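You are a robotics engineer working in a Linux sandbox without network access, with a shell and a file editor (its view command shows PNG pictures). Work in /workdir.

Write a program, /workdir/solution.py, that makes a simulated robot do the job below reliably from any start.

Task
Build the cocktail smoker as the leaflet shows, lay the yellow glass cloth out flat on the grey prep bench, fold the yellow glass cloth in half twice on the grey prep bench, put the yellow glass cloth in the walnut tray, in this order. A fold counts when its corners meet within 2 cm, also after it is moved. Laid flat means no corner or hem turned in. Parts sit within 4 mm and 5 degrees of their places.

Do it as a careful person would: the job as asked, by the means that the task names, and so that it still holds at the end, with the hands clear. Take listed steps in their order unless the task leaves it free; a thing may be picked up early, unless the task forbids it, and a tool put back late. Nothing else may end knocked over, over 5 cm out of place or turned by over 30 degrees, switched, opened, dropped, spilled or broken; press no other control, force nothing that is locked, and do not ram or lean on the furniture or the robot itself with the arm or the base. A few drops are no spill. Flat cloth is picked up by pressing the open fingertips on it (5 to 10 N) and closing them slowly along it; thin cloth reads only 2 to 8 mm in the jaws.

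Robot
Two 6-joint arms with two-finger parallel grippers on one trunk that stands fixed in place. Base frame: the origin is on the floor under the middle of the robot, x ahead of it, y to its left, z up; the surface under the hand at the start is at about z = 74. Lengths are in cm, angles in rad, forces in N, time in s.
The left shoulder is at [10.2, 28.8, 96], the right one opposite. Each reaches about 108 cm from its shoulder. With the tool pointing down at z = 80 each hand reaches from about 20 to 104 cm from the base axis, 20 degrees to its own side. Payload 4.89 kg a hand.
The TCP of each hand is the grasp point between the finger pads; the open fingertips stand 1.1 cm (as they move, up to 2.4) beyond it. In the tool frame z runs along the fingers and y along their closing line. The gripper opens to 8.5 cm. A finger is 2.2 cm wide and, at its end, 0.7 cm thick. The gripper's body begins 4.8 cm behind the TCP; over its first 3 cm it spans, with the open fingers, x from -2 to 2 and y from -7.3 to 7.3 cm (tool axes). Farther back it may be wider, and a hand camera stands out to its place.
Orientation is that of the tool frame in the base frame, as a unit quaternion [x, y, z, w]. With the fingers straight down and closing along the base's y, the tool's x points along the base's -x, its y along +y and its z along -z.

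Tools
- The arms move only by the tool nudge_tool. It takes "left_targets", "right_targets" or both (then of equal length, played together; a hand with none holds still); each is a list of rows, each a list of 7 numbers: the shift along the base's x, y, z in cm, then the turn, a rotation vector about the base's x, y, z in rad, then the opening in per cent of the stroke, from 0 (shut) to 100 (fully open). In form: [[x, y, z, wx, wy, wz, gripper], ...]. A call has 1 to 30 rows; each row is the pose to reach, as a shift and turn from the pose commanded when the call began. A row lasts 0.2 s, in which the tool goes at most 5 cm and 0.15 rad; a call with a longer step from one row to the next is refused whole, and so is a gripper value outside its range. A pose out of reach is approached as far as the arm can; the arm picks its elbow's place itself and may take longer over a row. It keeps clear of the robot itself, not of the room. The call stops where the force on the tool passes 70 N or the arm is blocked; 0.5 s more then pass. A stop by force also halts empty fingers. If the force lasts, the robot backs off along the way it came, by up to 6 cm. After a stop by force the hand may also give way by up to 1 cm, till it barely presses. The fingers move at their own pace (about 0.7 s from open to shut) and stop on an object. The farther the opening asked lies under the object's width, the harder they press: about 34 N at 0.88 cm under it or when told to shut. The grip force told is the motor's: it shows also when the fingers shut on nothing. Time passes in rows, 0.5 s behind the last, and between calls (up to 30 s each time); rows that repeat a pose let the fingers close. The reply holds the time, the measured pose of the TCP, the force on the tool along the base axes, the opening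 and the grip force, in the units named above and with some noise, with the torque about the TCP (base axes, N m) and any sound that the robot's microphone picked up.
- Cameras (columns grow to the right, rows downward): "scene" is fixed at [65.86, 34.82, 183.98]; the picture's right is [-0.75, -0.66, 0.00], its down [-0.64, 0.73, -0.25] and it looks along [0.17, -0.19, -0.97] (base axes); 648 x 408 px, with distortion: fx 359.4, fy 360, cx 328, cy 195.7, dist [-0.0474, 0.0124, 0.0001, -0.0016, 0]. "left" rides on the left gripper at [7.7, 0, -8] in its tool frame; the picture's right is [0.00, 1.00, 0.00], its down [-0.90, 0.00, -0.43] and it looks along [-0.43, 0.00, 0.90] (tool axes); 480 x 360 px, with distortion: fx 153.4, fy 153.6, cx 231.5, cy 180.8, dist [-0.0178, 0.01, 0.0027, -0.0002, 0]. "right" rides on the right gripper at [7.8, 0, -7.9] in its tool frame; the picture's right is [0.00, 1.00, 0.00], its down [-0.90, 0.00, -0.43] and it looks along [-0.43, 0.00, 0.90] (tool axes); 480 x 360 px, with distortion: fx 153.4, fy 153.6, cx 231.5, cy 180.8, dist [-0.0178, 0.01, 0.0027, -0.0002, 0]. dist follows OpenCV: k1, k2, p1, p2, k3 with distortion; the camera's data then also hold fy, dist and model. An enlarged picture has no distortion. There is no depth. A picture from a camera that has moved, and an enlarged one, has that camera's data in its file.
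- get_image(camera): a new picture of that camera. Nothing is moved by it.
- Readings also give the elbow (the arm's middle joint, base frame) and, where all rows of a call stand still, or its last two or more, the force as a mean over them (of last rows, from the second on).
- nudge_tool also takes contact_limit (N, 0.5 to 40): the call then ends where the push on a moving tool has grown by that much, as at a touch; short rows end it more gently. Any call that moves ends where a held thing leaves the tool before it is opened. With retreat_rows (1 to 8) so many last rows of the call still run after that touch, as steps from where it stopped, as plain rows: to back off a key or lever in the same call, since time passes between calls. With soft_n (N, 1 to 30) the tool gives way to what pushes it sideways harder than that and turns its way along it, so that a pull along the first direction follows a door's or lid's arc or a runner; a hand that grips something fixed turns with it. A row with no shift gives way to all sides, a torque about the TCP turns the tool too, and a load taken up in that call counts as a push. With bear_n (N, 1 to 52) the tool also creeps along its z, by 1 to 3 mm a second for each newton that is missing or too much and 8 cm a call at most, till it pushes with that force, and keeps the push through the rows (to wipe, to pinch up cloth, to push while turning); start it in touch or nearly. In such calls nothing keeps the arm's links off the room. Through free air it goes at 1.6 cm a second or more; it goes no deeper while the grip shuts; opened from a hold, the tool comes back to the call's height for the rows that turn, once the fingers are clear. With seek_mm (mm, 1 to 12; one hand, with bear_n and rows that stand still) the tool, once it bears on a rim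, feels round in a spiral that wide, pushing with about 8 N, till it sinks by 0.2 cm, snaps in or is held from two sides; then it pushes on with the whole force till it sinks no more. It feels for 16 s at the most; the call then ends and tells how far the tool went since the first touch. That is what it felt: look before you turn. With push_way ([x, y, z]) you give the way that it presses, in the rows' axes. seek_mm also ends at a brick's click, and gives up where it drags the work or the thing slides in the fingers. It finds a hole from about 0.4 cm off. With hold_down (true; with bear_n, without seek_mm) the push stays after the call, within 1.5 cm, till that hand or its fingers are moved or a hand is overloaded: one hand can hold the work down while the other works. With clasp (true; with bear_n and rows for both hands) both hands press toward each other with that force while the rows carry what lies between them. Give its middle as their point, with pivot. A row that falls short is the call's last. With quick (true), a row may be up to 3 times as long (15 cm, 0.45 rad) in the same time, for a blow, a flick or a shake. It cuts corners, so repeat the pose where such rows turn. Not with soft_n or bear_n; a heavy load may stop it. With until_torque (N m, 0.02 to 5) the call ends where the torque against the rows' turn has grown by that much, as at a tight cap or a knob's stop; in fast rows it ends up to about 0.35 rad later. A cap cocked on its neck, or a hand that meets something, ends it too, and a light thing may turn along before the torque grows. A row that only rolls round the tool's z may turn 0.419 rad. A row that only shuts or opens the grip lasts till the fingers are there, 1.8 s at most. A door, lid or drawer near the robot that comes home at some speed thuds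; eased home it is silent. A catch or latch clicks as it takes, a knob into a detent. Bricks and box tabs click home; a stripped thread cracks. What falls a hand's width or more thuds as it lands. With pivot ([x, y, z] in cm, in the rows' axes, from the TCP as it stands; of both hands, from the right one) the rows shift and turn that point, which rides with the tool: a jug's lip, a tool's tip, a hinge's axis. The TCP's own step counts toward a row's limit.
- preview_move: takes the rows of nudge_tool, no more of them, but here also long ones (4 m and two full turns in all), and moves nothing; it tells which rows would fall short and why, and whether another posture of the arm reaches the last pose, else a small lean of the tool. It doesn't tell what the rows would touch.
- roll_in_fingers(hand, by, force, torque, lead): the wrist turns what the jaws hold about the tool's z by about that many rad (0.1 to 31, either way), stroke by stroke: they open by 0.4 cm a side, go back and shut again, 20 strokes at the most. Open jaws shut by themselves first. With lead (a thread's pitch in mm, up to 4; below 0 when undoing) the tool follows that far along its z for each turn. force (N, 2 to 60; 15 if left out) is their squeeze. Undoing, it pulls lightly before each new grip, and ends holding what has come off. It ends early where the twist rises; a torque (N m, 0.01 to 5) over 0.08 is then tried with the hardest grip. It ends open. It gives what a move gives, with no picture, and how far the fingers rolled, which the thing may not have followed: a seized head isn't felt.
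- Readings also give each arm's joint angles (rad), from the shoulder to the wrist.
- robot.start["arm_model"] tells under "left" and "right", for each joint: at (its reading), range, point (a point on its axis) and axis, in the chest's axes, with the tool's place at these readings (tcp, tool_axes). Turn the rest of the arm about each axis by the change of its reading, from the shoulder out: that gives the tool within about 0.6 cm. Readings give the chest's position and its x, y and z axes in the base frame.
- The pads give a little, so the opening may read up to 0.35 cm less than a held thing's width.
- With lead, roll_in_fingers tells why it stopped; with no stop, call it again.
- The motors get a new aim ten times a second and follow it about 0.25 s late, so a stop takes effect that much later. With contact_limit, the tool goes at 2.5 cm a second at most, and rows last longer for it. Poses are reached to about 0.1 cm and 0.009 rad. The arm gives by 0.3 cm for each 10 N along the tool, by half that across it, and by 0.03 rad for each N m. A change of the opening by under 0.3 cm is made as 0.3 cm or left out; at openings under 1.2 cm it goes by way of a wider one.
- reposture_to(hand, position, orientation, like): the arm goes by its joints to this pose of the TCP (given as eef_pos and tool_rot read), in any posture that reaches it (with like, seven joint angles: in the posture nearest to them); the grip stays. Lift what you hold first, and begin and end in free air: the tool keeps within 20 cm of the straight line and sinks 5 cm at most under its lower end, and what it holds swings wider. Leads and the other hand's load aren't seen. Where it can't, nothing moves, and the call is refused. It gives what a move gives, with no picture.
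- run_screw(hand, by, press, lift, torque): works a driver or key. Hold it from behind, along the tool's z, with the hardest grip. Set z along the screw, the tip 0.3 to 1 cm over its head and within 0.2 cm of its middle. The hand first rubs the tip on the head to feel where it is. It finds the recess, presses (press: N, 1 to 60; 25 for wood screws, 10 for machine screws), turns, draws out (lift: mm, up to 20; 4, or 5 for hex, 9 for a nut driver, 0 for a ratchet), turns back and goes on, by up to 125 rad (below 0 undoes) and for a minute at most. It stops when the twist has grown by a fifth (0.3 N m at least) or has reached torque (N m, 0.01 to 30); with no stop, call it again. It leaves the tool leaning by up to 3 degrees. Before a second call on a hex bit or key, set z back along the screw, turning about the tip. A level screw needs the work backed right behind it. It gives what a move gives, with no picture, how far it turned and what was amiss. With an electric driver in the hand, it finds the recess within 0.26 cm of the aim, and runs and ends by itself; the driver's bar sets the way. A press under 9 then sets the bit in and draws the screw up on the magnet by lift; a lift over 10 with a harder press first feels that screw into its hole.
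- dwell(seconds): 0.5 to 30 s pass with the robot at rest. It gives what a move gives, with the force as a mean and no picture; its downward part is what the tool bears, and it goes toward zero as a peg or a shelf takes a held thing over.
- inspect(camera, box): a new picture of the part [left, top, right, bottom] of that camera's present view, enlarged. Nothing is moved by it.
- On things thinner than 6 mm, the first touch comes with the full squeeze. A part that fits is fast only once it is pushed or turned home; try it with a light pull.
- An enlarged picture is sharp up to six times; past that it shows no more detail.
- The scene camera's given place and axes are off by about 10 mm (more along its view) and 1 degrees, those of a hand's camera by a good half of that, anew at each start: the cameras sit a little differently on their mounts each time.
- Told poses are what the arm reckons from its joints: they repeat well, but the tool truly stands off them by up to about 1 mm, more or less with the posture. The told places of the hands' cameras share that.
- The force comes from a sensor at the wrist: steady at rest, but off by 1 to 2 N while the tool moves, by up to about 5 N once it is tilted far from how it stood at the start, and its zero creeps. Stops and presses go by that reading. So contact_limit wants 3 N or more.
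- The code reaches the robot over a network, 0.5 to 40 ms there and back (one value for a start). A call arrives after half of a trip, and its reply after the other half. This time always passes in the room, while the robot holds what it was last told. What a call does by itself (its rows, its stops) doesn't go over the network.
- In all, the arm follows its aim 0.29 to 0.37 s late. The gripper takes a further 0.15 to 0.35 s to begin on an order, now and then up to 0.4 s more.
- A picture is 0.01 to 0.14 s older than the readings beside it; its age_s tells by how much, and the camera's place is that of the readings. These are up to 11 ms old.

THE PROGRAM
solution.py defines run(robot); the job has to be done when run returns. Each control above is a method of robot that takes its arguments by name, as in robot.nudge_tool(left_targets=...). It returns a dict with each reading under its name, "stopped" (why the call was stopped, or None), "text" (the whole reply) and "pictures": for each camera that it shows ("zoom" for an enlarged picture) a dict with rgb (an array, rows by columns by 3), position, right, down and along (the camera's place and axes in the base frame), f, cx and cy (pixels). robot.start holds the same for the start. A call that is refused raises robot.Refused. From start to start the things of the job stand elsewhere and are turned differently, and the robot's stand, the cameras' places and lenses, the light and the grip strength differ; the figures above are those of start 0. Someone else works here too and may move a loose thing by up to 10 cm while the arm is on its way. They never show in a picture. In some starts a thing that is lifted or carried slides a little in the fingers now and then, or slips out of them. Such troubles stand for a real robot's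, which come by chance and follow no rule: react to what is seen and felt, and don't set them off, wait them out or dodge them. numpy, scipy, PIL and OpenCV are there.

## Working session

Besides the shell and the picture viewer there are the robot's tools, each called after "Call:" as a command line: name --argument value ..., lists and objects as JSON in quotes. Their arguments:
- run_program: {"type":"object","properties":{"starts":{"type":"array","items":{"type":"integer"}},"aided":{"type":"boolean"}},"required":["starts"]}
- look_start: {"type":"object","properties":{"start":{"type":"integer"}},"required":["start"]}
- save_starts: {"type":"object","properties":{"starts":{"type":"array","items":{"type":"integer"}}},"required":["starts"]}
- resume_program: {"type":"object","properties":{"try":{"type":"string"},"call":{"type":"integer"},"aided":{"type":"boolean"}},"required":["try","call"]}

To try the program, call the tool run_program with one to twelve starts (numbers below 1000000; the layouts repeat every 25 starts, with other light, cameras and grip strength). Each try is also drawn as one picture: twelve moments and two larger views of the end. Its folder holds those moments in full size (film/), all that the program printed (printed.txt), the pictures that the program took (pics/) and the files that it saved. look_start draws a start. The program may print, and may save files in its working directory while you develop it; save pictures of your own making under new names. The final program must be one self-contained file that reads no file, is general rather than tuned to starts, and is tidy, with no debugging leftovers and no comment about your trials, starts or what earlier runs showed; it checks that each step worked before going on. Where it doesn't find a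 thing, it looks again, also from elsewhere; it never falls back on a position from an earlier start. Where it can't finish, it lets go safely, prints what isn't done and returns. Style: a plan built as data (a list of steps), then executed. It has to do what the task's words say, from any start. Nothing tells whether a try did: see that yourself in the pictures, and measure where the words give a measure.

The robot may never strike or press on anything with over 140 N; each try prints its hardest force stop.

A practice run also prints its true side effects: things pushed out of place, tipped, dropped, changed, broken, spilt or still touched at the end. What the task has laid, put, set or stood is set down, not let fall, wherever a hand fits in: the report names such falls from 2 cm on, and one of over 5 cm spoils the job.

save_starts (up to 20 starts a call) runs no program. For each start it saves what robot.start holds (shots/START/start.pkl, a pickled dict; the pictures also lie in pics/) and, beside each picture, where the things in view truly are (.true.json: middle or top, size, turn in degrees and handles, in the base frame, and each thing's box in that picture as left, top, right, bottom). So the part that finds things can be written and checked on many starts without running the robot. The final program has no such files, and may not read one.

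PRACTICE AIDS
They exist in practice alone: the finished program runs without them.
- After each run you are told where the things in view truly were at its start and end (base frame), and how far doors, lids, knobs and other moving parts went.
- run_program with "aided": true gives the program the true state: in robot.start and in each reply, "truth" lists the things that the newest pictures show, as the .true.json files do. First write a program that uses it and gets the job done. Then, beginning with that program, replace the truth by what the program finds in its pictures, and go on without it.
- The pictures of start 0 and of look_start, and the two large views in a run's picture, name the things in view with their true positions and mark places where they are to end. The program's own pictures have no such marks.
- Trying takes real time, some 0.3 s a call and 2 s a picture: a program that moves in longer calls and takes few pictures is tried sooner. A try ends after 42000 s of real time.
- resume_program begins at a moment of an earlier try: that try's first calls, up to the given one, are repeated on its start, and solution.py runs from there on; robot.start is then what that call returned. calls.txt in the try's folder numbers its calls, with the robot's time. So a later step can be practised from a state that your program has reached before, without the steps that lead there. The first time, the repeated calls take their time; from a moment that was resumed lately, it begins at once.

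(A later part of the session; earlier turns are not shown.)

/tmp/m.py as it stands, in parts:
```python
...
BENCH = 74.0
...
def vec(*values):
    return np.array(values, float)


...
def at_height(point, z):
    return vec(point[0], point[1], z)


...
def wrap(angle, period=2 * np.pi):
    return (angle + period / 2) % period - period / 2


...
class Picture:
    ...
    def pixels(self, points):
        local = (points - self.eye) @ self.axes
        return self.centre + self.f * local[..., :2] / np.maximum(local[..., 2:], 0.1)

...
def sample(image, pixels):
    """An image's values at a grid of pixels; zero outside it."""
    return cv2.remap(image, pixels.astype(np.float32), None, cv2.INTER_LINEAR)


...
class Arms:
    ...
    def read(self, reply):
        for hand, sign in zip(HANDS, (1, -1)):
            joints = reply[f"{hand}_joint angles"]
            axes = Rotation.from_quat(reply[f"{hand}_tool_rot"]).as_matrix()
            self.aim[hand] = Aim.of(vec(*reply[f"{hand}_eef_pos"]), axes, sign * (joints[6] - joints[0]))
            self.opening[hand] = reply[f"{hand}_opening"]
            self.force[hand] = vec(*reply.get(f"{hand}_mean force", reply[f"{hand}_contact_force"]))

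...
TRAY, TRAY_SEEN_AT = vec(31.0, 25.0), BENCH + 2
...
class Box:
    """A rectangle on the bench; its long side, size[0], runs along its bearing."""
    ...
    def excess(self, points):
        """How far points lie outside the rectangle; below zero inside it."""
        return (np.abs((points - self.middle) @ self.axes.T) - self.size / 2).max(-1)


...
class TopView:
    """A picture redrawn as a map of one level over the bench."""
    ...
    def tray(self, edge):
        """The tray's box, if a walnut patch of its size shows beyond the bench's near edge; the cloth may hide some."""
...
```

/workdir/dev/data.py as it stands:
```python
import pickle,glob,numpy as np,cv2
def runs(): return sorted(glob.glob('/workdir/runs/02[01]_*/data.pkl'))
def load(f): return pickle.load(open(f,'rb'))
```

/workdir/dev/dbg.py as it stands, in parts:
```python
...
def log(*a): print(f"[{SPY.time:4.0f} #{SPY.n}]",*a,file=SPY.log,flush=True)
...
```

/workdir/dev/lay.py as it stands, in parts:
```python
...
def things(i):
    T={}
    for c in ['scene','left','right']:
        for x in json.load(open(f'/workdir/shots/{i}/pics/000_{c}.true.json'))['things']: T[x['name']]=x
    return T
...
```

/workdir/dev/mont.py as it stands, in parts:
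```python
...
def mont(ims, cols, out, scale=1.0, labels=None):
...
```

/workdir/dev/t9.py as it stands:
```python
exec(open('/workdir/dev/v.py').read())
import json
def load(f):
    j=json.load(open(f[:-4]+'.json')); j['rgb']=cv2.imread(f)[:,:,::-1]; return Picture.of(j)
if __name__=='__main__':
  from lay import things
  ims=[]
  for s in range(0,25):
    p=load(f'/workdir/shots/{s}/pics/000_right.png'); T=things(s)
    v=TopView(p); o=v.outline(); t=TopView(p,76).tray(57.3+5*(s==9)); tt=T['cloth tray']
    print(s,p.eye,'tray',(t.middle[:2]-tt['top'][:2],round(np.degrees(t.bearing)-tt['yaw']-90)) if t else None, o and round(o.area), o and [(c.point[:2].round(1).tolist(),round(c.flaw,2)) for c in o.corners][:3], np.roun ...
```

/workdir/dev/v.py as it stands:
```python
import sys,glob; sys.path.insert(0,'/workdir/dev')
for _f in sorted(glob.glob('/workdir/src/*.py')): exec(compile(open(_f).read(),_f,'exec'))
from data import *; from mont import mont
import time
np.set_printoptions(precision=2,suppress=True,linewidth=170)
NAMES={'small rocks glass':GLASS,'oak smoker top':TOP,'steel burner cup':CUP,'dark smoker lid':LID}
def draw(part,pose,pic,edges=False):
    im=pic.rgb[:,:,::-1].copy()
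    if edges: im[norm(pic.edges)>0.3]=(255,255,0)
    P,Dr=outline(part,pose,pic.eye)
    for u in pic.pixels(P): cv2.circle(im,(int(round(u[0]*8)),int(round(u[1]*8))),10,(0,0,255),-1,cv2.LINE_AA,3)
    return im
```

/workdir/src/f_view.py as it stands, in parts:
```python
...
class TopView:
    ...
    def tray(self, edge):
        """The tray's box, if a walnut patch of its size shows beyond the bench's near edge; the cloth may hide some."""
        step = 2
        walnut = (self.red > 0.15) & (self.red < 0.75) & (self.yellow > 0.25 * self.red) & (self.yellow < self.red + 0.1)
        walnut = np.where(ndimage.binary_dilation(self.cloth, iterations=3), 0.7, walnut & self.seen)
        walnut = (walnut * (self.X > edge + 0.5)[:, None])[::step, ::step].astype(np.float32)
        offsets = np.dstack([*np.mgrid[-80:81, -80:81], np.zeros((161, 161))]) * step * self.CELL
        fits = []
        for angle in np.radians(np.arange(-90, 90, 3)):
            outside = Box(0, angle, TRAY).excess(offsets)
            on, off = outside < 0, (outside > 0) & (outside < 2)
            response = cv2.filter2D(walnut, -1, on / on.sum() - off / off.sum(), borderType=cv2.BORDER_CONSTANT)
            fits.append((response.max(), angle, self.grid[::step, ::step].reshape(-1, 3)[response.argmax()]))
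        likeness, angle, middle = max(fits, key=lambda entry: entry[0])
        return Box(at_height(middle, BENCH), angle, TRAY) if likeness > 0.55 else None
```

```bash
cd /workdir && tail -12 runs/059_start16/log.txt | cut -c1-420; ls runs/059_start16/film; tail -5 runs/059_start16/printed.txt; ls runs/059_start16/pics | tail -8
```

```text
[ 600 #205] look area 283 box [75.4  12.54] 1.56 [20.32 13.94] m0.57 [([82.1, 2.2], 2.1), ([68.1, 2.2], 2.3), ([68.7, 23.1], 2.7), ([82.4, 22.3], 5.4)] TRUE ([[81.7, 2.5, 74.9], [81.6, 2.6, 74.7], [81.5, 3.1, 74.2], [81.5, 3.6, 74.1]], 0.27)
[ 600 #205] FOLD [ 0.  -0.5] [ 0.1 -1. ] [ 0.2 -1.1] z[0 1 2 3] 1.4 [20.32 13.94]
[ 602 #206] look area 146 box [75.83  6.3 ] 0.12 [14.29 10.62] m2.63 [([68.9, 8.2], 2.6), ([82.9, 15.0], 3.0), ([82.3, 1.3], 6.8), ([68.8, 1.1], 11.1)] TRUE ([[81.7, 2.5, 74.9], [81.6, 2.6, 74.7], [81.5, 3.1, 74.2], [81.5, 3.6, 74.1]], 0.27)
[ 605 #207] look area 254 box [76.   11.37] 1.54 [19.04 13.29] m0.72 [([69.2, 2.1], 1.5), ([82.3, 1.9], 2.3), ([69.7, 22.0], 3.4), ([82.6, 20.6], 5.5)] TRUE ([[81.7, 2.5, 74.9], [81.6, 2.6, 74.7], [81.5, 3.1, 74.2], [81.5, 3.6, 74.1]], 0.27)
[ 605 #207] TRAY [ 76.8 -17.5] 0.0 [75.9, -18.0, 75.3] 0.0
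[ 605 #207] SHOVE [-10.08  -1.8 ] -2.16
[ 634 #216] look area 287 box [65.65 10.95] -0.59 [20.13 14.26] m0.74 [([53.4, 10.8], 1.7), ([61.1, 22.5], 3.0), ([78.2, 11.0], 3.4), ([69.9, -0.1], 8.8)] TRUE ([[53.6, 10.7, 74.4], [53.7, 10.7, 74.0], [54.3, 10.5, 73.7], [54.7, 10.2, 73.6]], 0.27)
[ 634 #216] EDGE [ 3.4 -4.3] 3.0 [[77.9, 11.2], [61.0, 22.4], [53.3, 10.8], [70.2, -0.4]] [[53.6, 10.7, 74.4], [53.7, 10.7, 74.0], [54.3, 10.5, 73.7], [54.7, 10.2, 73.6]]
[ 652 #221] FACES True [0.48] 
[ 679 #229] look area 285 box [ 70.13 -16.74] -1.44 [20.27 14.13] m0.75 [([78.6, -26.1], 3.7), ([62.0, -8.1], 3.9), ([76.0, -5.9], 4.2), ([64.6, -27.3], 7.5)] TRUE ([[61.7, -8.2, 75.4], [61.5, -8.2, 75.1], [61.5, -8.3, 74.8], [61.3, -8.6, 74.7]], 0.26)
[ 679 #229] STOWED [0.2 0.3] [0.2 0.4] [0.4 0.4] z[0 1 2 3] 0.9
[ 679 #229] PUTDOWN {'left': 8.48, 'right': 8.53}
00_0s.png
01_33s.png
02_72s.png
03_112s.png
04_143s.png
05_181s.png
06_222s.png
07_265s.png
08_328s.png
09_461s.png
10_575s.png
11_684s.png
The job is done.
324_zoom.json
324_zoom.png
334_zoom.json
334_zoom.png
343_right.json
343_right.png
351_zoom.json
351_zoom.png
```

View /workdir/runs/059_start16/film.png

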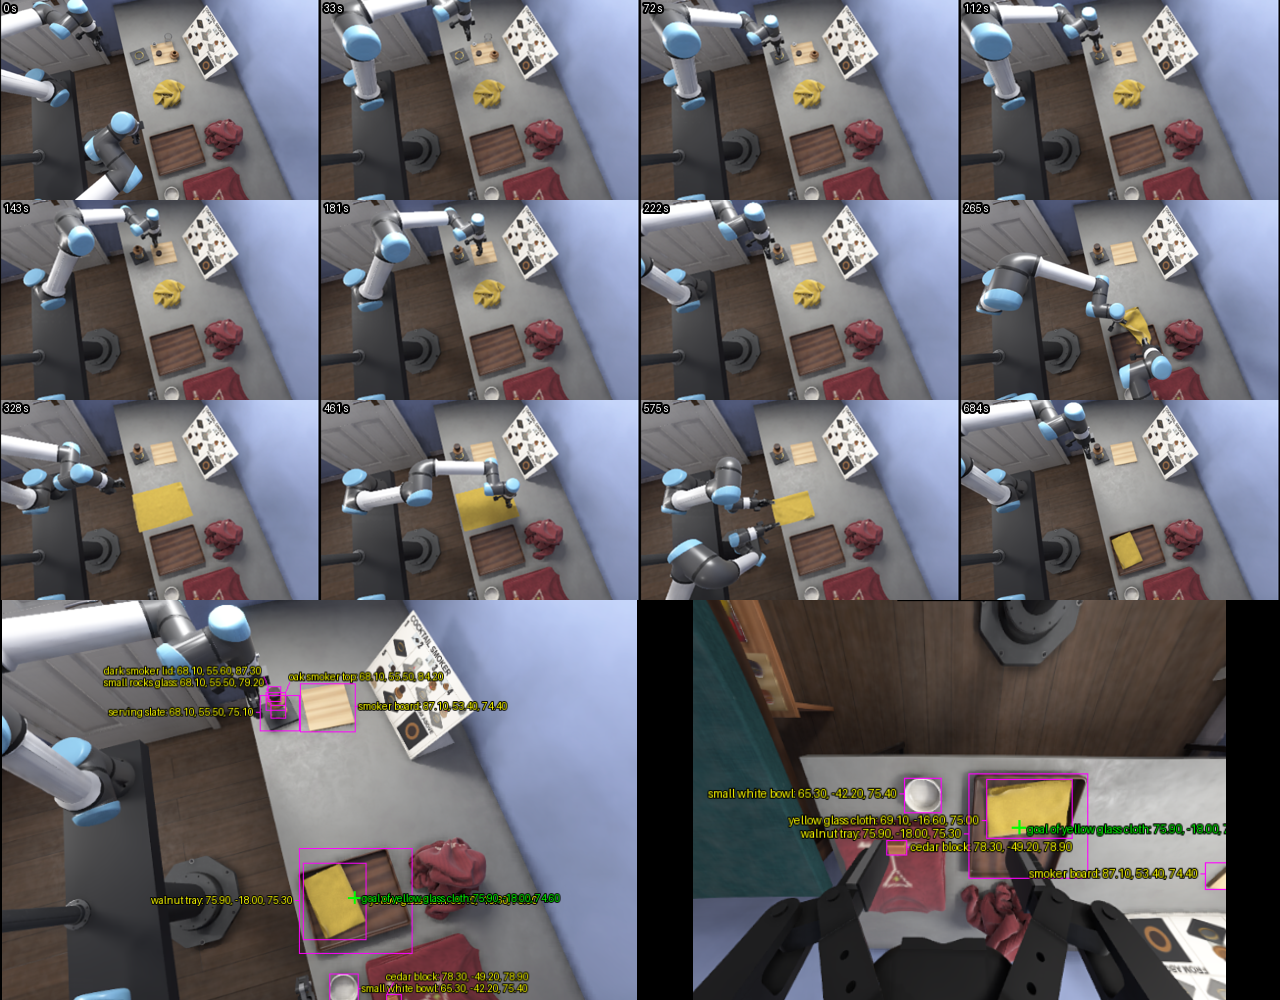

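```bash
cd /workdir && cat src/b_picture.py && cat dev/tv.py && cat runs/059_start16/pics/343_right.json | head -50
```

```text
# ---------------------------------------------------------------- pictures

@dataclass
class Picture:
    """A picture without distortion; the columns of axes are its right, down and along."""
    rgb: np.ndarray
    eye: np.ndarray
    axes: np.ndarray
    f: float
    centre: np.ndarray

    @staticmethod
    def of(shot):
        axes = Rotation.from_matrix(np.column_stack([shot[k] for k in ("right", "down", "along")])).as_matrix()
        return Picture(np.asarray(shot["rgb"]), vec(*shot["position"]), axes, shot["f"], vec(shot["cx"], shot["cy"]))

    def mounted(self, error):
        """The picture with its camera's place corrected by a shift and a turn in its own axes."""
        return replace(self, eye=self.eye + self.axes @ error[:3], axes=self.axes @ turn(error[3:]))

    def pixels(self, points):
        local = (points - self.eye) @ self.axes
        return self.centre + self.f * local[..., :2] / np.maximum(local[..., 2:], 0.1)

    def on_level(self, pixels, z):
        """Where the rays through pixels meet the height z."""
        flat = (np.asarray(pixels, float) - self.centre) / self.f
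        rays = np.concatenate([flat, np.ones_like(flat[..., :1])], -1) @ self.axes.T
        return self.eye + rays * (z - self.eye[2]) / rays[..., 2:]

    def shows(self, points):
        pixels = self.pixels(points)
        return ((pixels > 1) & (pixels < np.array(self.rgb.shape[1::-1]) - 2)).all(-1)

    @cached_property
    def edges(self):
        """Thin edges, each as its strength (0 to 1) times the unit vector of twice its bearing."""
        smooth = cv2.GaussianBlur(np.sqrt(self.rgb.astype(np.float32) + 10), (0, 0), 1.0)
        dx, dy = (cv2.Sobel(smooth, cv2.CV_32F, i, 1 - i) / 8 for i in (1, 0))
        tensor = np.dstack([(dx * dx - dy * dy).mean(2), (2 * dx * dy).mean(2)])
        soft = np.hypot(*(cv2.GaussianBlur(d, (0, 0), 3.5) for d in (dx, dy)))
        crisp = np.sqrt(norm(tensor)) - np.sqrt((soft ** 2).mean(2))
        faint = max(0.04, 4 * np.sqrt(np.median(norm(tensor))))
        dx, dy = ((d * 30 / faint).astype(np.int16) for d in (dx, dy))
        strength = (cv2.Canny(dx, dy, 20, 30, L2gradient=True) > 0) * (crisp / faint - 0.4).clip(0, 1)
        return (unit(tensor) * strength[..., None]).astype(np.float32)

    @cached_property
    def shades(self):
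        """Lightness, red over green and green over blue, as logarithms."""
        log = np.log(cv2.GaussianBlur(self.rgb.astype(np.float32), (0, 0), 0.8) + 4)
        return np.dstack([log.mean(2), log[..., 0] - log[..., 1], log[..., 1] - log[..., 2]])

    @cached_property
    def tints(self):
        """The shades against the grey of the bench, for a picture that shows mostly bench."""
        return self.shades - np.median(self.shades[::4, ::4], axis=(0, 1))


def sample(image, pixels):
    """An image's values at a grid of pixels; zero outside it."""
    return cv2.remap(image, pixels.astype(np.float32), None, cv2.INTER_LINEAR)


def mosaic(plain, tiles):
    """Joins enlarged pictures of one view, at the exposure of that view's plain picture."""
    f = tiles[0].f
    corners = np.array([((vec(*t.rgb.shape[1::-1]) - 1) * k - t.centre) * f / t.f for t in tiles for k in (0, 1)])
    centre = -corners.min(0)
    size = (corners.max(0) + centre).astype(int)
    grid = np.dstack(np.meshgrid(np.arange(size[0]), np.arange(size[1]))) - centre
    joined = sample(plain.rgb.astype(np.float32), grid * plain.f / f + plain.centre)
    for tile in tiles:
        pixels = grid * tile.f / f + tile.centre
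        inside = ((pixels >= 0) & (pixels <= vec(*tile.rgb.shape[1::-1]) - 1)).all(-1)
        values = sample(tile.rgb.astype(np.float32), pixels)[inside]
        joined[inside] = values * np.median(joined[inside][::7] / (values[::7] + 1), axis=0)
    return replace(tiles[0], rgb=joined.clip(0, 255).astype(np.uint8), centre=centre)

import os
exec(open('/workdir/dev/t9.py').read().split("if __name__")[0])
def top(f,half=float(os.environ.get("HALF",26)),scale=float(os.environ.get("SC",1)),mount=None):
    p=load(f); v=TopView(p); o=v.outline
    c=o.box.middle if o else vec(80,0,74); k=7*scale; n=int(2*half*k)
    g=np.dstack([*np.meshgrid(c[0]+half-np.arange(n)/k,c[1]+half-np.arange(n)/k,indexing='ij'),np.full((n,n),74.2)])
    im=np.ascontiguousarray(sample(p.rgb,p.pixels(g))[:,:,::-1])
    uv=lambda P:(int((c[1]+half-P[1])*k),int((c[0]+half-P[0])*k))
    if o:
        for P in o.rim[::2]: cv2.circle(im,uv(P),0,(0,0,255),-1)
        for q in v.corners[:5]:
            cv2.line(im,uv(q.point),uv(q.point+3*heading(q.inward)),(255,0,0),1); cv2.putText(im,f'{q.flaw:.2f}',uv(q.point),0,0.45,(255,255,255),1)
    return im
def looks(run):
    out=[]
    for f in sorted(glob.glob(f'/workdir/runs/{run}/pics/*_zoom.json')):
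        j=json.load(open(f))
        if 200<j['f']<240 and j['position'][2]>105: out.append(f[:-5]+'.png')
    return out
if __name__=='__main__':
    fs=[]
    for a in sys.argv[2:]:
        r,*idx=a.split(':'); L=looks(r); fs+=[L[int(i)] for i in idx[0].split(',')] if idx else L
    mont([top(f) for f in fs],int(sys.argv[1]),'/workdir/view/a.png',labels=[f.split('/')[-3][4:]+' '+f.split('/')[-1][:3] for f in fs])
{"position": [82.81, -31.13, 111.76], "right": [-1.0, -0.004, -0.0005], "down": [-0.0039, 0.9048, 0.4258], "along": [-0.0012, 0.4258, -0.9048], "f": 153.4, "cx": 231.5, "cy": 180.8, "fy": 153.6, "dist": [-0.0178, 0.01, 0.0027, -0.0002, 0], "model": "radial", "age_s": 0.024}
```

View /workdir/runs/059_start16/pics/343_right.png

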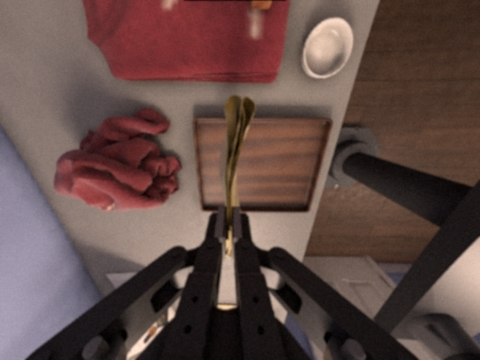

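```bash
cd /workdir && cat dev/t9.py | head -30; cat > dev/t30.py <<'E'
exec(open('/workdir/dev/t9.py').read().split("if __name__")[0])
import re
ims=[];labs=[]
for d in sorted(glob.glob('/workdir/runs/059_start*')):
    fs=sorted(glob.glob(d+'/pics/*_right.png'))
    f=fs[-1]
    tr=[l for l in open(d+'/log.txt') if 'TRAY' in l]
    if not tr: continue
    p=load(f); v=TopView(p,TRAY_SEEN_AT); t=v.tray(56.8)
    print(d[-8:],f[-14:],t and (t.middle[:2],round(t.bearing,2)),tr[-1].strip())
    walnut = (v.red > 0.15) & (v.red < 0.75) & (v.yellow > 0.25 * v.red) & (v.yellow < v.red + 0.1)
    im=sample(p.rgb,p.pixels(v.grid))[:,:,::-1].copy()
    m=np.dstack([walnut*255,walnut*255,v.cloth*255]).astype(np.uint8)
    a=np.vstack([im[:,:500],m[:,:500]])
    ims.append(cv2.resize(a,None,fx=0.6,fy=0.6)); labs.append(d[-8:])
mont(ims,4,'/workdir/view/a.png',labels=labs)
E
python3 dev/t30.py
```

```text
exec(open('/workdir/dev/v.py').read())
import json
def load(f):
    j=json.load(open(f[:-4]+'.json')); j['rgb']=cv2.imread(f)[:,:,::-1]; return Picture.of(j)
if __name__=='__main__':
  from lay import things
  ims=[]
  for s in range(0,25):
    p=load(f'/workdir/shots/{s}/pics/000_right.png'); T=things(s)
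    v=TopView(p); o=v.outline(); t=TopView(p,76).tray(57.3+5*(s==9)); tt=T['cloth tray']
    print(s,p.eye,'tray',(t.middle[:2]-tt['top'][:2],round(np.degrees(t.bearing)-tt['yaw']-90)) if t else None, o and round(o.area), o and [(c.point[:2].round(1).tolist(),round(c.flaw,2)) for c in o.corners][:3], np.round(v.free_strip(T['yellow glass cloth']['centre'][1]),1))
_start11 /354_right.png (array([ 77.7, -17.5]), np.float64(0.05)) [ 626 #215] TRAY [ 77.4 -18.4] 0.05 [77.1, -17.6, 75.3] 2.0
_start13 /341_right.png (array([ 77.7, -24.7]), np.float64(0.16)) [ 608 #206] TRAY [ 76.5 -24.4] 0.16 [77.3, -23.7, 75.3] 9.0
_start15 /351_right.png (array([ 76.5, -30.7]), np.float64(-0.05)) [ 607 #214] TRAY [ 75.9 -29.2] -0.05 [76.8, -29.6, 75.3] -2.0
_start16 /343_right.png (array([ 69.9, -16.9]), np.float64(-1.57)) [ 605 #207] TRAY [ 76.8 -17.5] 0.0 [75.9, -18.0, 75.3] 0.0
_start18 /341_right.png (array([ 77.1, -29.8]), np.float64(-0.05)) [ 611 #206] TRAY [ 76.8 -28.9] 0.0 [77.3, -29.1, 75.3] -1.0
_start21 /446_right.png (array([ 79.2, -32.5]), np.float64(0.0)) [ 837 #296] TRAY [ 79.5 -32.5] -0.05 [79.3, -32.8, 75.3] -1.0
_start22 /362_right.png None [ 633 #223] TRAY [ 78.3 -29.2] 0.0 [77.7, -29.1, 75.3] -1.0
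9_start7 /360_right.png (array([ 75. , -16.6]), np.float64(-0.1)) [ 630 #221] TRAY [ 75.9 -15.7] -0.1 [75.3, -16.5, 75.3] -6.0
```

View /workdir/view/a.png

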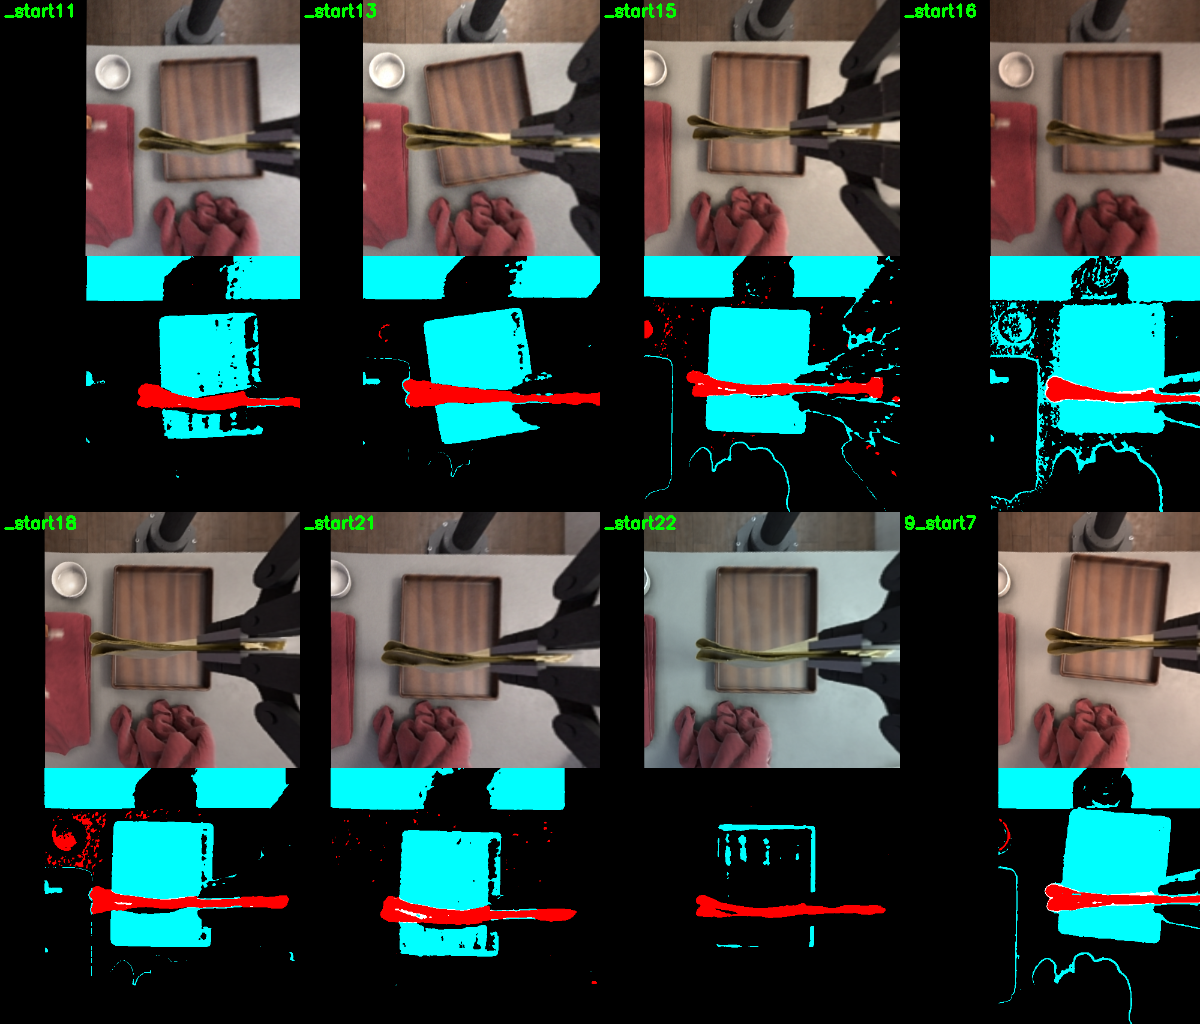

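```bash
cd /workdir && ls shots | tr '\n' ' '; cat dev/lay.py | head -20; cat dev/v.py | head -20; cat > dev/t31.py <<'E'
exec(open('/workdir/dev/t9.py').read().split("if __name__")[0])
from lay import things
import re,os
def cases():
    for s in sorted(map(int,os.listdir('/workdir/shots'))):
        T=things(s); tt=T['cloth tray']
        yield f'shot{s}',f'/workdir/shots/{s}/pics/000_right.png',Box(vec(*tt['top'][:2],74),np.radians(tt['yaw']+90),TRAY),57+5*(s%25==9)
    for d in sorted(glob.glob('/workdir/runs/*_start*')):
        if not os.path.exists(d+'/log.txt'): continue
        s=int(d.split('start')[-1])%25
        if not any('STOWED' in l for l in open(d+'/log.txt')): continue
        tt=things(s)['cloth tray']; b=Box(vec(*tt['top'][:2],74),np.radians(tt['yaw']+90),TRAY)
        for f in sorted(glob.glob(d+'/pics/*_zoom.json'))+sorted(glob.glob(d+'/pics/*_right.json'))[-1:]:
            j=json.load(open(f))
            if j['f']<240 and j['position'][2]>100 and j['position'][1]<-14 and j['position'][0]>60 and int(f.split('/')[-1][:3])>3: yield d.split('/')[-1]+f.split('/')[-1][:5],f[:-5]+'.png',b,57+5*(s==9)
if __name__=='__main__':
  for n,f,b,e in cases():
    v=TopView(load(f),TRAY_SEEN_AT); on=v.seen&~v.cloth&(v.X>e+0.5)[:,None]
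    bench=on&(v.light>np.percentile(v.light[on],65))
    r,y,l=(a-np.median(a[bench]) for a in (v.red,v.yellow,v.light))
    t=(b.excess(v.grid)<-1)&on; o=(b.excess(v.grid)>1.5)&(b.excess(v.grid)<3)&on
    redc=on&(r>0.6)
    if t.sum()<100: continue
    pc=lambda a,m:np.percentile(a[m],[15,50,85]).round(2) if m.sum() else None
    print(f'{n:18s}',round(np.median(v.red[bench]),2),round(np.median(v.yellow[bench]),2),'tray',pc(r,t),pc(y,t),pc(l,t),'out',pc(r,o),pc(y,o),'red',pc(y,redc))
E
python3 dev/t31.py | awk 'NR%2==0' | cut -c1-200 | head -70
```

```text
0 1 10 11 12 13 14 15 16 17 18 19 2 20 21 22 23 24 3 4 5 6 7 8 9 import json,numpy as np
def things(i):
    T={}
    for c in ['scene','left','right']:
        for x in json.load(open(f'/workdir/shots/{i}/pics/000_{c}.true.json'))['things']: T[x['name']]=x
    return T
def poly(c,sx,sy,yaw):
    a=np.radians(yaw); R=np.array([[np.cos(a),-np.sin(a)],[np.sin(a),np.cos(a)]])
    return np.array([[sx,sy],[-sx,sy],[-sx,-sy],[sx,-sy]])/2@R.T+np.array(c[:2])
if __name__=='__main__':
  for i in range(25):
    T=things(i); t=T['cloth tray']; s=T['serving slate']
    tp=poly(t['top'],25,31,t['yaw']); sp=poly(s['centre'],12,12,s['yaw'])
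    k=tp[:,1].argmax(); m=sp[:,1].argmin()
    print(i,'tray top',tp[k].round(1),'x',tp[:,0].min().round(1),tp[:,0].max().round(1),'slate low',sp[m].round(1),'gap',(sp[m,1]-tp[k,1]).round(1),'stack',s['centre'][1], 'edge',T['grey prep bench']['top'][0]-39.5)
import sys,glob; sys.path.insert(0,'/workdir/dev')
for _f in sorted(glob.glob('/workdir/src/*.py')): exec(compile(open(_f).read(),_f,'exec'))
from data import *; from mont import mont
import time
np.set_printoptions(precision=2,suppress=True,linewidth=170)
NAMES={'small rocks glass':GLASS,'oak smoker top':TOP,'steel burner cup':CUP,'dark smoker lid':LID}
def draw(part,pose,pic,edges=False):
    im=pic.rgb[:,:,::-1].copy()
    if edges: im[norm(pic.edges)>0.3]=(255,255,0)
    P,Dr=outline(part,pose,pic.eye)
    for u in pic.pixels(P): cv2.circle(im,(int(round(u[0]*8)),int(round(u[1]*8))),10,(0,0,255),-1,cv2.LINE_AA,3)
    return im
shot1              0.03 -0.03 tray [0.27 0.3  0.31] [0.07 0.11 0.15] [-0.82 -0.67 -0.55] out [-0.    0.01  0.02] [-0.01 -0.    0.01] red [-0.12 -0.09 -0.07]
shot3              0.07 0.06 tray [0.03 0.3  0.33] [0.01 0.11 0.16] [-0.99 -0.77 -0.61] out [0.   0.01 0.03] [-0.01 -0.    0.01] red [-0.1  -0.09 -0.07]
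shot5              -0.01 0.02 tray [0.26 0.3  0.32] [0.06 0.12 0.15] [-0.9  -0.71 -0.57] out [-0.    0.    0.63] [-0.09 -0.    0.01] red [-0.11 -0.1  -0.08]
shot7              0.12 0.09 tray [0.24 0.3  0.32] [0.05 0.12 0.17] [-0.9  -0.67 -0.53] out [-0.    0.    0.02] [-0.01  0.    0.01] red [-0.1  -0.09 -0.07]
shot9              0.02 0.02 tray [0.01 0.29 0.32] [-0.01  0.1   0.16] [-1.05 -0.73 -0.55] out [0.   0.   0.02] [-0.03 -0.    0.01] red [-0.1  -0.08 -0.07]
shot11             0.03 0.01 tray [0.02 0.3  0.32] [-0.01  0.11  0.16] [-0.92 -0.72 -0.57] out [-0.    0.    0.03] [-0.01  0.    0.02] red [-0.1  -0.09 -0.08]
shot13             0.03 0.04 tray [0.25 0.3  0.33] [0.05 0.12 0.17] [-0.97 -0.75 -0.62] out [0.   0.01 0.05] [-0.01  0.01  0.02] red [-0.1  -0.07 -0.05]
shot15             0.08 0.1 tray [0.01 0.3  0.33] [-0.01  0.12  0.18] [-1.17 -0.79 -0.61] out [-0.    0.    0.03] [-0.03 -0.    0.02] red [-0.1  -0.08 -0.07]
shot17             0.08 0.04 tray [0.26 0.31 0.34] [0.04 0.13 0.17] [-0.93 -0.71 -0.58] out [0.   0.01 0.09] [-0.    0.01  0.03] red [-0.11 -0.09 -0.06]
shot19             -0.0 0.06 tray [0.02 0.3  0.33] [0.02 0.12 0.17] [-1.05 -0.77 -0.6 ] out [-0.    0.01  0.01] [-0.    0.    0.02] red [-0.1  -0.09 -0.07]
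shot21             0.05 0.02 tray [0.02 0.3  0.33] [-0.02  0.09  0.16] [-1.13 -0.82 -0.63] out [-0.    0.    0.01] [-0.02 -0.01  0.01] red [-0.11 -0.09 -0.08]
shot23             0.01 0.04 tray [0.25 0.31 0.33] [0.08 0.14 0.19] [-0.94 -0.7  -0.56] out [-0.    0.01  0.17] [-0.02 -0.    0.01] red [-0.11 -0.09 -0.07]
047_start17169_z   0.07 0.03 tray [0.25 0.29 0.31] [0.07 0.12 0.17] [-0.9  -0.76 -0.65] out [0.01 0.02 0.04] [0.01 0.01 0.03] red [-0.12 -0.1  -0.07]
047_start17190_r   0.08 0.04 tray [0.15 0.22 0.25] [0.06 0.1  0.14] [-0.59 -0.4  -0.26] out [-0.01  0.    0.02] [-0.01  0.    0.02] red [-0.14 -0.12 -0.08]
048_start17199_z   0.07 0.03 tray [0.24 0.28 0.31] [0.08 0.14 0.18] [-0.98 -0.73 -0.59] out [0.   0.02 0.03] [0.   0.01 0.03] red [-0.12 -0.1  -0.06]
049_start0162_z    0.02 -0.01 tray [0.25 0.28 0.31] [0.07 0.12 0.17] [-0.94 -0.75 -0.62] out [-0.    0.    0.01] [-0.02 -0.    0.  ] red [-0.13 -0.12 -0.09]
049_start0183_r    0.03 -0.02 tray [0.13 0.21 0.25] [0.04 0.09 0.14] [-0.55 -0.19 -0.04] out [-0.01 -0.01  0.05] [-0.04 -0.    0.01] red [-0.16 -0.14 -0.1 ]
049_start10182_z   -0.0 -0.02 tray [0.21 0.26 0.29] [0.05 0.11 0.16] [-1.18 -0.75 -0.6 ] out [-0.    0.01  0.02] [-0.01  0.    0.01] red [-0.12 -0.11 -0.08]
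049_start20210_z   0.0 0.03 tray [0.25 0.28 0.31] [0.07 0.12 0.17] [-0.99 -0.72 -0.58] out [0.   0.01 0.02] [-0.01 -0.    0.01] red [-0.12 -0.11 -0.08]
049_start20240_r   0.02 0.03 tray [0.15 0.21 0.24] [0.06 0.1  0.14] [-0.5  -0.2  -0.07] out [-0.01 -0.01  0.04] [-0.01  0.    0.01] red [-0.15 -0.14 -0.09]
049_start4170_z    0.04 0.08 tray [0.21 0.27 0.3 ] [0.07 0.14 0.18] [-0.99 -0.72 -0.58] out [-0.    0.    0.01] [-0.01 -0.    0.01] red [-0.12 -0.1  -0.08]
049_start6161_z    -0.02 -0.05 tray [0.25 0.28 0.3 ] [0.07 0.12 0.17] [-0.91 -0.72 -0.6 ] out [0.   0.01 0.01] [-0.01  0.    0.01] red [-0.12 -0.11 -0.08]
049_start6184_r    -0.01 -0.04 tray [0.13 0.21 0.25] [0.03 0.08 0.13] [-0.57 -0.32 -0.17] out [-0.01 -0.    0.02] [-0.02 -0.    0.01] red [-0.15 -0.13 -0.08]
052_start1234_z    0.02 -0.04 tray [0.22 0.26 0.29] [0.05 0.11 0.16] [-1.07 -0.73 -0.58] out [-0.    0.01  0.02] [-0.01  0.    0.02] red [-0.12 -0.1  -0.06]
052_start10204_z   0.0 -0.02 tray [0.2  0.23 0.27] [0.04 0.08 0.12] [-0.79 -0.52 -0.4 ] out [-0.    0.01  0.02] [-0.02 -0.    0.01] red [-0.13 -0.12 -0.09]
052_start10226_r   0.01 -0.02 tray [0.13 0.2  0.24] [0.03 0.08 0.13] [-0.67 -0.34 -0.17] out [-0.01 -0.    0.01] [-0.02 -0.    0.01] red [-0.15 -0.13 -0.09]
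052_start12161_z   0.02 0.05 tray [0.21 0.26 0.29] [0.05 0.12 0.16] [-1.12 -0.81 -0.63] out [-0.    0.    0.02] [-0.03 -0.    0.01] red [-0.14 -0.12 -0.09]
052_start20204_z   0.0 0.03 tray [0.25 0.28 0.31] [0.06 0.12 0.17] [-0.99 -0.72 -0.58] out [0.   0.01 0.02] [-0.01 -0.    0.01] red [-0.12 -0.11 -0.08]
052_start20224_r   0.02 0.03 tray [0.14 0.2  0.24] [0.05 0.09 0.13] [-0.45 -0.18 -0.05] out [-0.01 -0.01  0.03] [-0.01  0.    0.01] red [-0.15 -0.14 -0.09]
052_start5232_z    -0.01 0.02 tray [0.23 0.27 0.3 ] [0.06 0.12 0.17] [-0.99 -0.74 -0.57] out [-0.    0.01  0.07] [-0.    0.    0.01] red [-0.13 -0.12 -0.09]
052_start8204_z    0.01 0.03 tray [0.24 0.27 0.3 ] [0.06 0.11 0.16] [-0.93 -0.68 -0.55] out [-0.    0.    0.01] [-0.02 -0.    0.  ] red [-0.13 -0.11 -0.09]
052_start8224_r    0.02 0.03 tray [0.13 0.2  0.25] [0.04 0.09 0.13] [-0.65 -0.22 -0.06] out [-0.01 -0.    0.03] [-0.01 -0.    0.01] red [-0.16 -0.13 -0.1 ]
054_start12230_z   0.02 0.05 tray [0.2  0.26 0.29] [0.05 0.12 0.16] [-1.11 -0.8  -0.63] out [-0.    0.    0.02] [-0.03 -0.    0.01] red [-0.14 -0.12 -0.09]
054_start14221_z   0.08 0.09 tray [0.23 0.27 0.3 ] [0.07 0.12 0.16] [-0.89 -0.65 -0.53] out [0.   0.01 0.02] [-0.01  0.    0.03] red [-0.12 -0.11 -0.08]
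054_start14241_r   0.09 0.09 tray [0.14 0.22 0.26] [0.06 0.1  0.15] [-0.64 -0.42 -0.28] out [-0.    0.    0.03] [-0.01  0.    0.02] red [-0.14 -0.12 -0.08]
054_start2230_z    0.0 0.02 tray [0.21 0.27 0.3 ] [0.06 0.13 0.18] [-0.97 -0.75 -0.6 ] out [-0.    0.01  0.04] [-0.01  0.    0.01] red [-0.13 -0.11 -0.08]
054_start20201_z   0.0 0.03 tray [0.25 0.28 0.31] [0.06 0.12 0.17] [-0.99 -0.72 -0.58] out [0.   0.01 0.02] [-0.01 -0.    0.01] red [-0.12 -0.11 -0.08]
054_start20221_r   0.02 0.03 tray [0.15 0.21 0.24] [0.06 0.1  0.14] [-0.48 -0.19 -0.06] out [-0.01 -0.01  0.03] [-0.01  0.    0.01] red [-0.15 -0.14 -0.09]
054_start8240_z    0.01 0.03 tray [0.21 0.27 0.3 ] [0.05 0.13 0.18] [-1.14 -0.76 -0.59] out [-0.    0.    0.01] [-0.02 -0.    0.01] red [-0.13 -0.11 -0.09]
059_start11334_z   0.03 0.01 tray [0.18 0.22 0.27] [0.04 0.08 0.13] [-0.88 -0.55 -0.41] out [-0.    0.    0.01] [-0.01  0.    0.01] red [-0.14 -0.12 -0.09]
059_start11354_r   0.03 0.01 tray [0.14 0.21 0.25] [0.04 0.09 0.13] [-0.65 -0.35 -0.2 ] out [-0.01  0.    0.05] [-0.01  0.    0.02] red [-0.15 -0.13 -0.1 ]
059_start13349_z   0.03 0.03 tray [0.22 0.26 0.3 ] [0.06 0.13 0.2 ] [-0.96 -0.71 -0.59] out [0.   0.02 0.03] [-0.01  0.01  0.03] red [-0.11 -0.09 -0.05]
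059_start15331_z   0.08 0.1 tray [0.24 0.27 0.3 ] [0.08 0.13 0.17] [-0.92 -0.7  -0.58] out [-0.    0.01  0.02] [-0.01  0.    0.01] red [-0.12 -0.11 -0.08]
059_start15351_r   0.09 0.1 tray [0.12 0.21 0.25] [0.05 0.1  0.15] [-0.64 -0.23 -0.07] out [-0.01 -0.01  0.01] [-0.02 -0.    0.01] red [-0.14 -0.12 -0.08]
059_start16351_z   0.14 0.09 tray [0.25 0.29 0.32] [0.08 0.13 0.19] [-1.1  -0.78 -0.65] out [0.   0.01 0.02] [-0.01  0.    0.02] red [-0.12 -0.11 -0.08]
059_start18321_z   0.06 0.04 tray [0.24 0.28 0.3 ] [0.08 0.13 0.18] [-0.89 -0.68 -0.55] out [0.   0.01 0.02] [-0.    0.01  0.02] red [-0.12 -0.11 -0.07]
059_start18341_r   0.07 0.05 tray [0.14 0.22 0.25] [0.05 0.1  0.15] [-0.54 -0.22 -0.08] out [-0.01 -0.01  0.01] [-0.01  0.    0.02] red [-0.14 -0.13 -0.08]
059_start21454_z   0.04 0.02 tray [0.22 0.26 0.29] [0.05 0.12 0.17] [-1.05 -0.8  -0.63] out [-0.    0.    0.02] [-0.02 -0.    0.01] red [-0.14 -0.12 -0.09]
059_start22341_z   -0.11 0.01 tray [0.23 0.26 0.28] [0.06 0.1  0.15] [-0.84 -0.66 -0.54] out [-0.    0.    0.01] [-0.01 -0.    0.01] red [-0.13 -0.12 -0.09]
059_start22362_r   -0.1 0.0 tray [0.12 0.2  0.24] [0.06 0.09 0.13] [-0.59 -0.41 -0.26] out [-0.    0.    0.01] [-0.01  0.    0.01] red [-0.14 -0.11 -0.09]
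059_start7368_z    0.12 0.08 tray [0.22 0.27 0.3 ] [0.07 0.13 0.18] [-1.01 -0.76 -0.59] out [0.   0.01 0.02] [0.   0.01 0.02] red [-0.12 -0.11 -0.08]
```

```bash
cd /workdir && python3 - <<'E'
import re
p='src/f_view.py'; s=open(p).read()
old=s[s.index("        step = 2\n        walnut ="):s.index("        offsets = np.dstack")]
new='''        step, on_bench = 2, self.seen & (self.X > edge + 0.5)[:, None]
        bare = on_bench & ~self.cloth & (self.light > np.percentile(self.light[on_bench & ~self.cloth], 65))
        red, yellow = (shade - np.median(shade[bare]) for shade in (self.red, self.yellow))
        walnut = (red > 0.09) & (red < 0.55) & (yellow > 0) & (yellow < red + 0.1)
        walnut = np.where(ndimage.binary_dilation(self.cloth, iterations=3), 0.7, walnut) * on_bench
        walnut = walnut[::step, ::step].astype(np.float32)
'''
s=s.replace(old,new); s=s.replace("        return Box(at_height(middle, BENCH), angle, TRAY) if likeness > 0.55 else None","        self.likeness = likeness\n        return Box(at_height(middle, BENCH), angle, TRAY) if likeness > 0.55 else None")
open(p,'w').write(s)
E
cat > dev/t32.py <<'E'
exec(open('/workdir/dev/t31.py').read().split("if __name__=='__main__':\n  for n")[0])
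for n,f,b,e in cases():
    v=TopView(load(f),TRAY_SEEN_AT); t=v.tray(e)
    print(f'{n:18s} {v.likeness:.2f}',t and ((t.middle-b.middle)[:2],round(np.degrees(wrap(t.bearing-b.bearing,np.pi)))))
E
time python3 dev/t32.py | paste - - | cut -c1-150; sed -i '/self.likeness = likeness/d' src/f_view.py
```

```text
shot0              0.78 (array([-1.1, -0.1]), -1)	shot1              0.81 (array([ 0.9, -0.2]), -1)
shot2              0.58 (array([-0.7,  0.1]), 0)	shot3              0.60 (array([-0.8, -0.8]), 1)
shot4              0.76 (array([-0.6,  0. ]), 1)	shot5              0.74 (array([-0.1,  0.8]), 0)
shot6              0.59 (array([-4.1, -0.6]), -88)	shot7              0.75 (array([-0.3,  0.5]), 0)
shot8              0.65 (array([-1.2, -0.4]), 1)	shot9              0.62 (array([-1.4,  0.5]), -1)
shot10             0.62 (array([-0.5, -0.3]), 1)	shot11             0.54 None
shot12             0.82 (array([ 0.7, -0.4]), 1)	shot13             0.64 (array([-0.8, -0.1]), 3)
shot14             0.70 (array([ 0.6, -0.3]), -1)	shot15             0.66 (array([-1.5,  0.7]), -1)
shot16             0.70 (array([-0. , -0.1]), 0)	shot17             0.66 (array([-2.9,  1.4]), -89)
shot18             0.66 (array([-1.1,  0.5]), 1)	shot19             0.66 (array([-0.9,  0.3]), -2)
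shot20             0.66 (array([-0.6,  0.5]), 0)	shot21             0.56 (array([-1.,  0.]), -2)
shot22             0.52 None	shot23             0.79 (array([-0.2, -0.3]), 0)
shot24             0.68 (array([-0.7, -0.1]), 0)	047_start17169_z   0.70 (array([ 1., -1.]), 1)
047_start17198_z   0.58 (array([ 4.6, -0.1]), -89)	047_start17190_r   0.65 (array([0.7, 0.5]), 1)
048_start17169_z   0.70 (array([ 1. , -1.3]), 1)	048_start17199_z   0.58 (array([ 0.4, -0.7]), 1)
048_start17191_r   0.64 (array([0.7, 0.5]), 1)	049_start0162_z    0.91 (array([-1.1, -0.1]), -1)
049_start0191_z    0.80 (array([-0.8, -0.1]), -1)	049_start0183_r    0.72 (array([ 0.4, -1. ]), -1)
049_start10151_z   0.91 (array([ 0.1, -0.6]), 1)	049_start10182_z   0.78 (array([ 0.4, -0.6]), 1)
049_start10174_r   0.80 (array([0.7, 0. ]), 1)	049_start20210_z   0.92 (array([ 1.2, -0.1]), 0)
049_start20248_z   0.82 (array([ 0.6, -0.7]), 0)	049_start20240_r   0.78 (array([0.3, 0.5]), 0)
049_start4141_z    0.81 (array([-0.3,  0. ]), 1)	049_start4170_z    0.70 (array([-0.3,  0. ]), 1)
049_start4162_r    0.74 (array([-0. , -0.3]), -2)	049_start6161_z    0.81 (array([-0.5,  0. ]), -1)
049_start6192_z    0.69 (array([-0.5,  0. ]), -1)	049_start6184_r    0.75 (array([-0.2, -0.3]), -1)
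052_start1204_z    0.85 (array([ 0.6, -0.5]), -1)	052_start1234_z    0.75 (array([ 0.6, -0.5]), -1)
052_start1227_r    0.79 (array([0.6, 0.7]), -1)	052_start10204_z   0.87 (array([ 0.1, -0.6]), 1)
052_start10234_z   0.79 (array([ 0.1, -0.6]), 1)	052_start10226_r   0.83 (array([0.7, 0. ]), 1)
052_start12132_z   0.92 (array([ 1., -1.]), 1)	052_start12161_z   0.82 (array([ 1., -1.]), 1)
052_start12153_r   0.81 (array([1. , 0.5]), -2)	052_start20204_z   0.92 (array([ 1.2, -0.1]), 0)
052_start20232_z   0.82 (array([ 0.6, -0.7]), 0)	052_start20224_r   0.82 (array([0.3, 0.5]), 0)
052_start5204_z    0.84 (array([0.8, 0.5]), 0)	052_start5232_z    0.72 (array([0.8, 0.5]), 0)
052_start5224_r    0.81 (array([-0.4,  0.5]), 0)	052_start8204_z    0.93 (array([-0.3, -1. ]), 1)
052_start8232_z    0.83 (array([-0.3, -1. ]), 1)	052_start8224_r    0.78 (array([ 1.2, -0.7]), 1)
054_start12202_z   0.92 (array([ 1. , -0.7]), 1)	054_start12230_z   0.82 (array([ 0.7, -1. ]), 1)
054_start12222_r   0.82 (array([1. , 0.5]), -2)	054_start14221_z   0.86 (array([ 1.2, -0.3]), -1)
054_start14249_z   0.75 (array([ 1.2, -0.3]), -1)	054_start14241_r   0.80 (array([0.3, 0.9]), -1)
054_start2202_z    0.70 (array([ 0.2, -0.2]), -3)	054_start2230_z    0.60 (array([-0.1, -0.2]), -3)
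054_start2222_r    0.67 (array([-0.1, -0.5]), -3)	054_start20201_z   0.92 (array([ 1.2, -0.1]), 0)
054_start20229_z   0.82 (array([ 0.6, -0.7]), 0)	054_start20221_r   0.81 (array([0.3, 0.5]), 0)
054_start8212_z    0.94 (array([-0.3, -1. ]), 1)	054_start8240_z    0.83 (array([-0.3, -1. ]), 1)
054_start8232_r    0.80 (array([ 1.2, -0.4]), 1)	059_start11334_z   0.91 (array([ 0.3, -0.8]), 1)
059_start11361_z   0.77 (array([ 0.6, -0.8]), 1)	059_start11354_r   0.83 (array([0.6, 0.1]), 1)
059_start13321_z   0.81 (array([-1.1, -0.7]), 0)	059_start13349_z   0.69 (array([-1.1, -0.7]), 0)
059_start13341_r   0.79 (array([ 0.4, -1. ]), 0)	059_start15331_z   0.95 (array([-0.9,  0.4]), -1)
059_start15358_z   0.83 (array([-0.9,  0.4]), -1)	059_start15351_r   0.80 (array([-0.3, -1.1]), -1)
059_start16321_z   0.92 (array([ 0.9, -0.1]), 0)	059_start16351_z   0.80 (array([ 0.9, -0.1]), 0)
059_start16343_r   0.84 (array([0.3, 0.8]), 0)	059_start18321_z   0.86 (array([-0.5,  0.2]), 1)
059_start18349_z   0.76 (array([-0.5,  0.2]), 1)	059_start18341_r   0.78 (array([-0.2, -0.7]), -2)
059_start21427_z   0.84 (array([0.2, 0. ]), -2)	059_start21454_z   0.75 (array([0.2, 0.3]), 1)
059_start21446_r   0.77 (array([-0.1,  0.3]), 1)	059_start22341_z   0.76 (array([1.2, 0.2]), 1)
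059_start22370_z   0.64 (array([0.6, 0.2]), -2)	059_start22362_r   0.72 (array([-0.3,  0.5]), 1)
059_start7341_z    0.89 (array([0.3, 0.5]), 0)	059_start7368_z    0.78 (array([0.3, 0.5]), 0)
059_start7360_r    0.83 (array([-0.6, -0.1]), 0)	
real	0m50.749s
user	0m46.585s
sys	0m3.433s
```

```bash
cd /workdir && cat > dev/t33.py <<'E'
exec(open('/workdir/dev/t31.py').read().split("if __name__=='__main__':\n  for n")[0])
ims=[];labs=[]
for n,f,b,e in cases():
    if n[:11] not in('047_start17','054_start22') : continue
    p=load(f); v=TopView(p,TRAY_SEEN_AT)
    on_bench = v.seen & (v.X > e + 0.5)[:, None]
    bare = on_bench & ~v.cloth & (v.light > np.percentile(v.light[on_bench & ~v.cloth], 65))
    red, yellow = (shade - np.median(shade[bare]) for shade in (v.red, v.yellow))
    walnut = (red > 0.09) & (red < 0.55) & (yellow > 0) & (yellow < red + 0.1)
    im=sample(p.rgb,p.pixels(v.grid))[:,:,::-1].copy()
    m=np.dstack([walnut*255,walnut*255,v.cloth*255]).astype(np.uint8)
    a=np.vstack([im[:,:500],m[:,:500]])
    ims.append(cv2.resize(a,None,fx=0.6,fy=0.6)); labs.append(n)
mont(ims[:6],3,'/workdir/view/a.png',labels=labs)
E
python3 dev/t33.py
```

```text
(no output)
```

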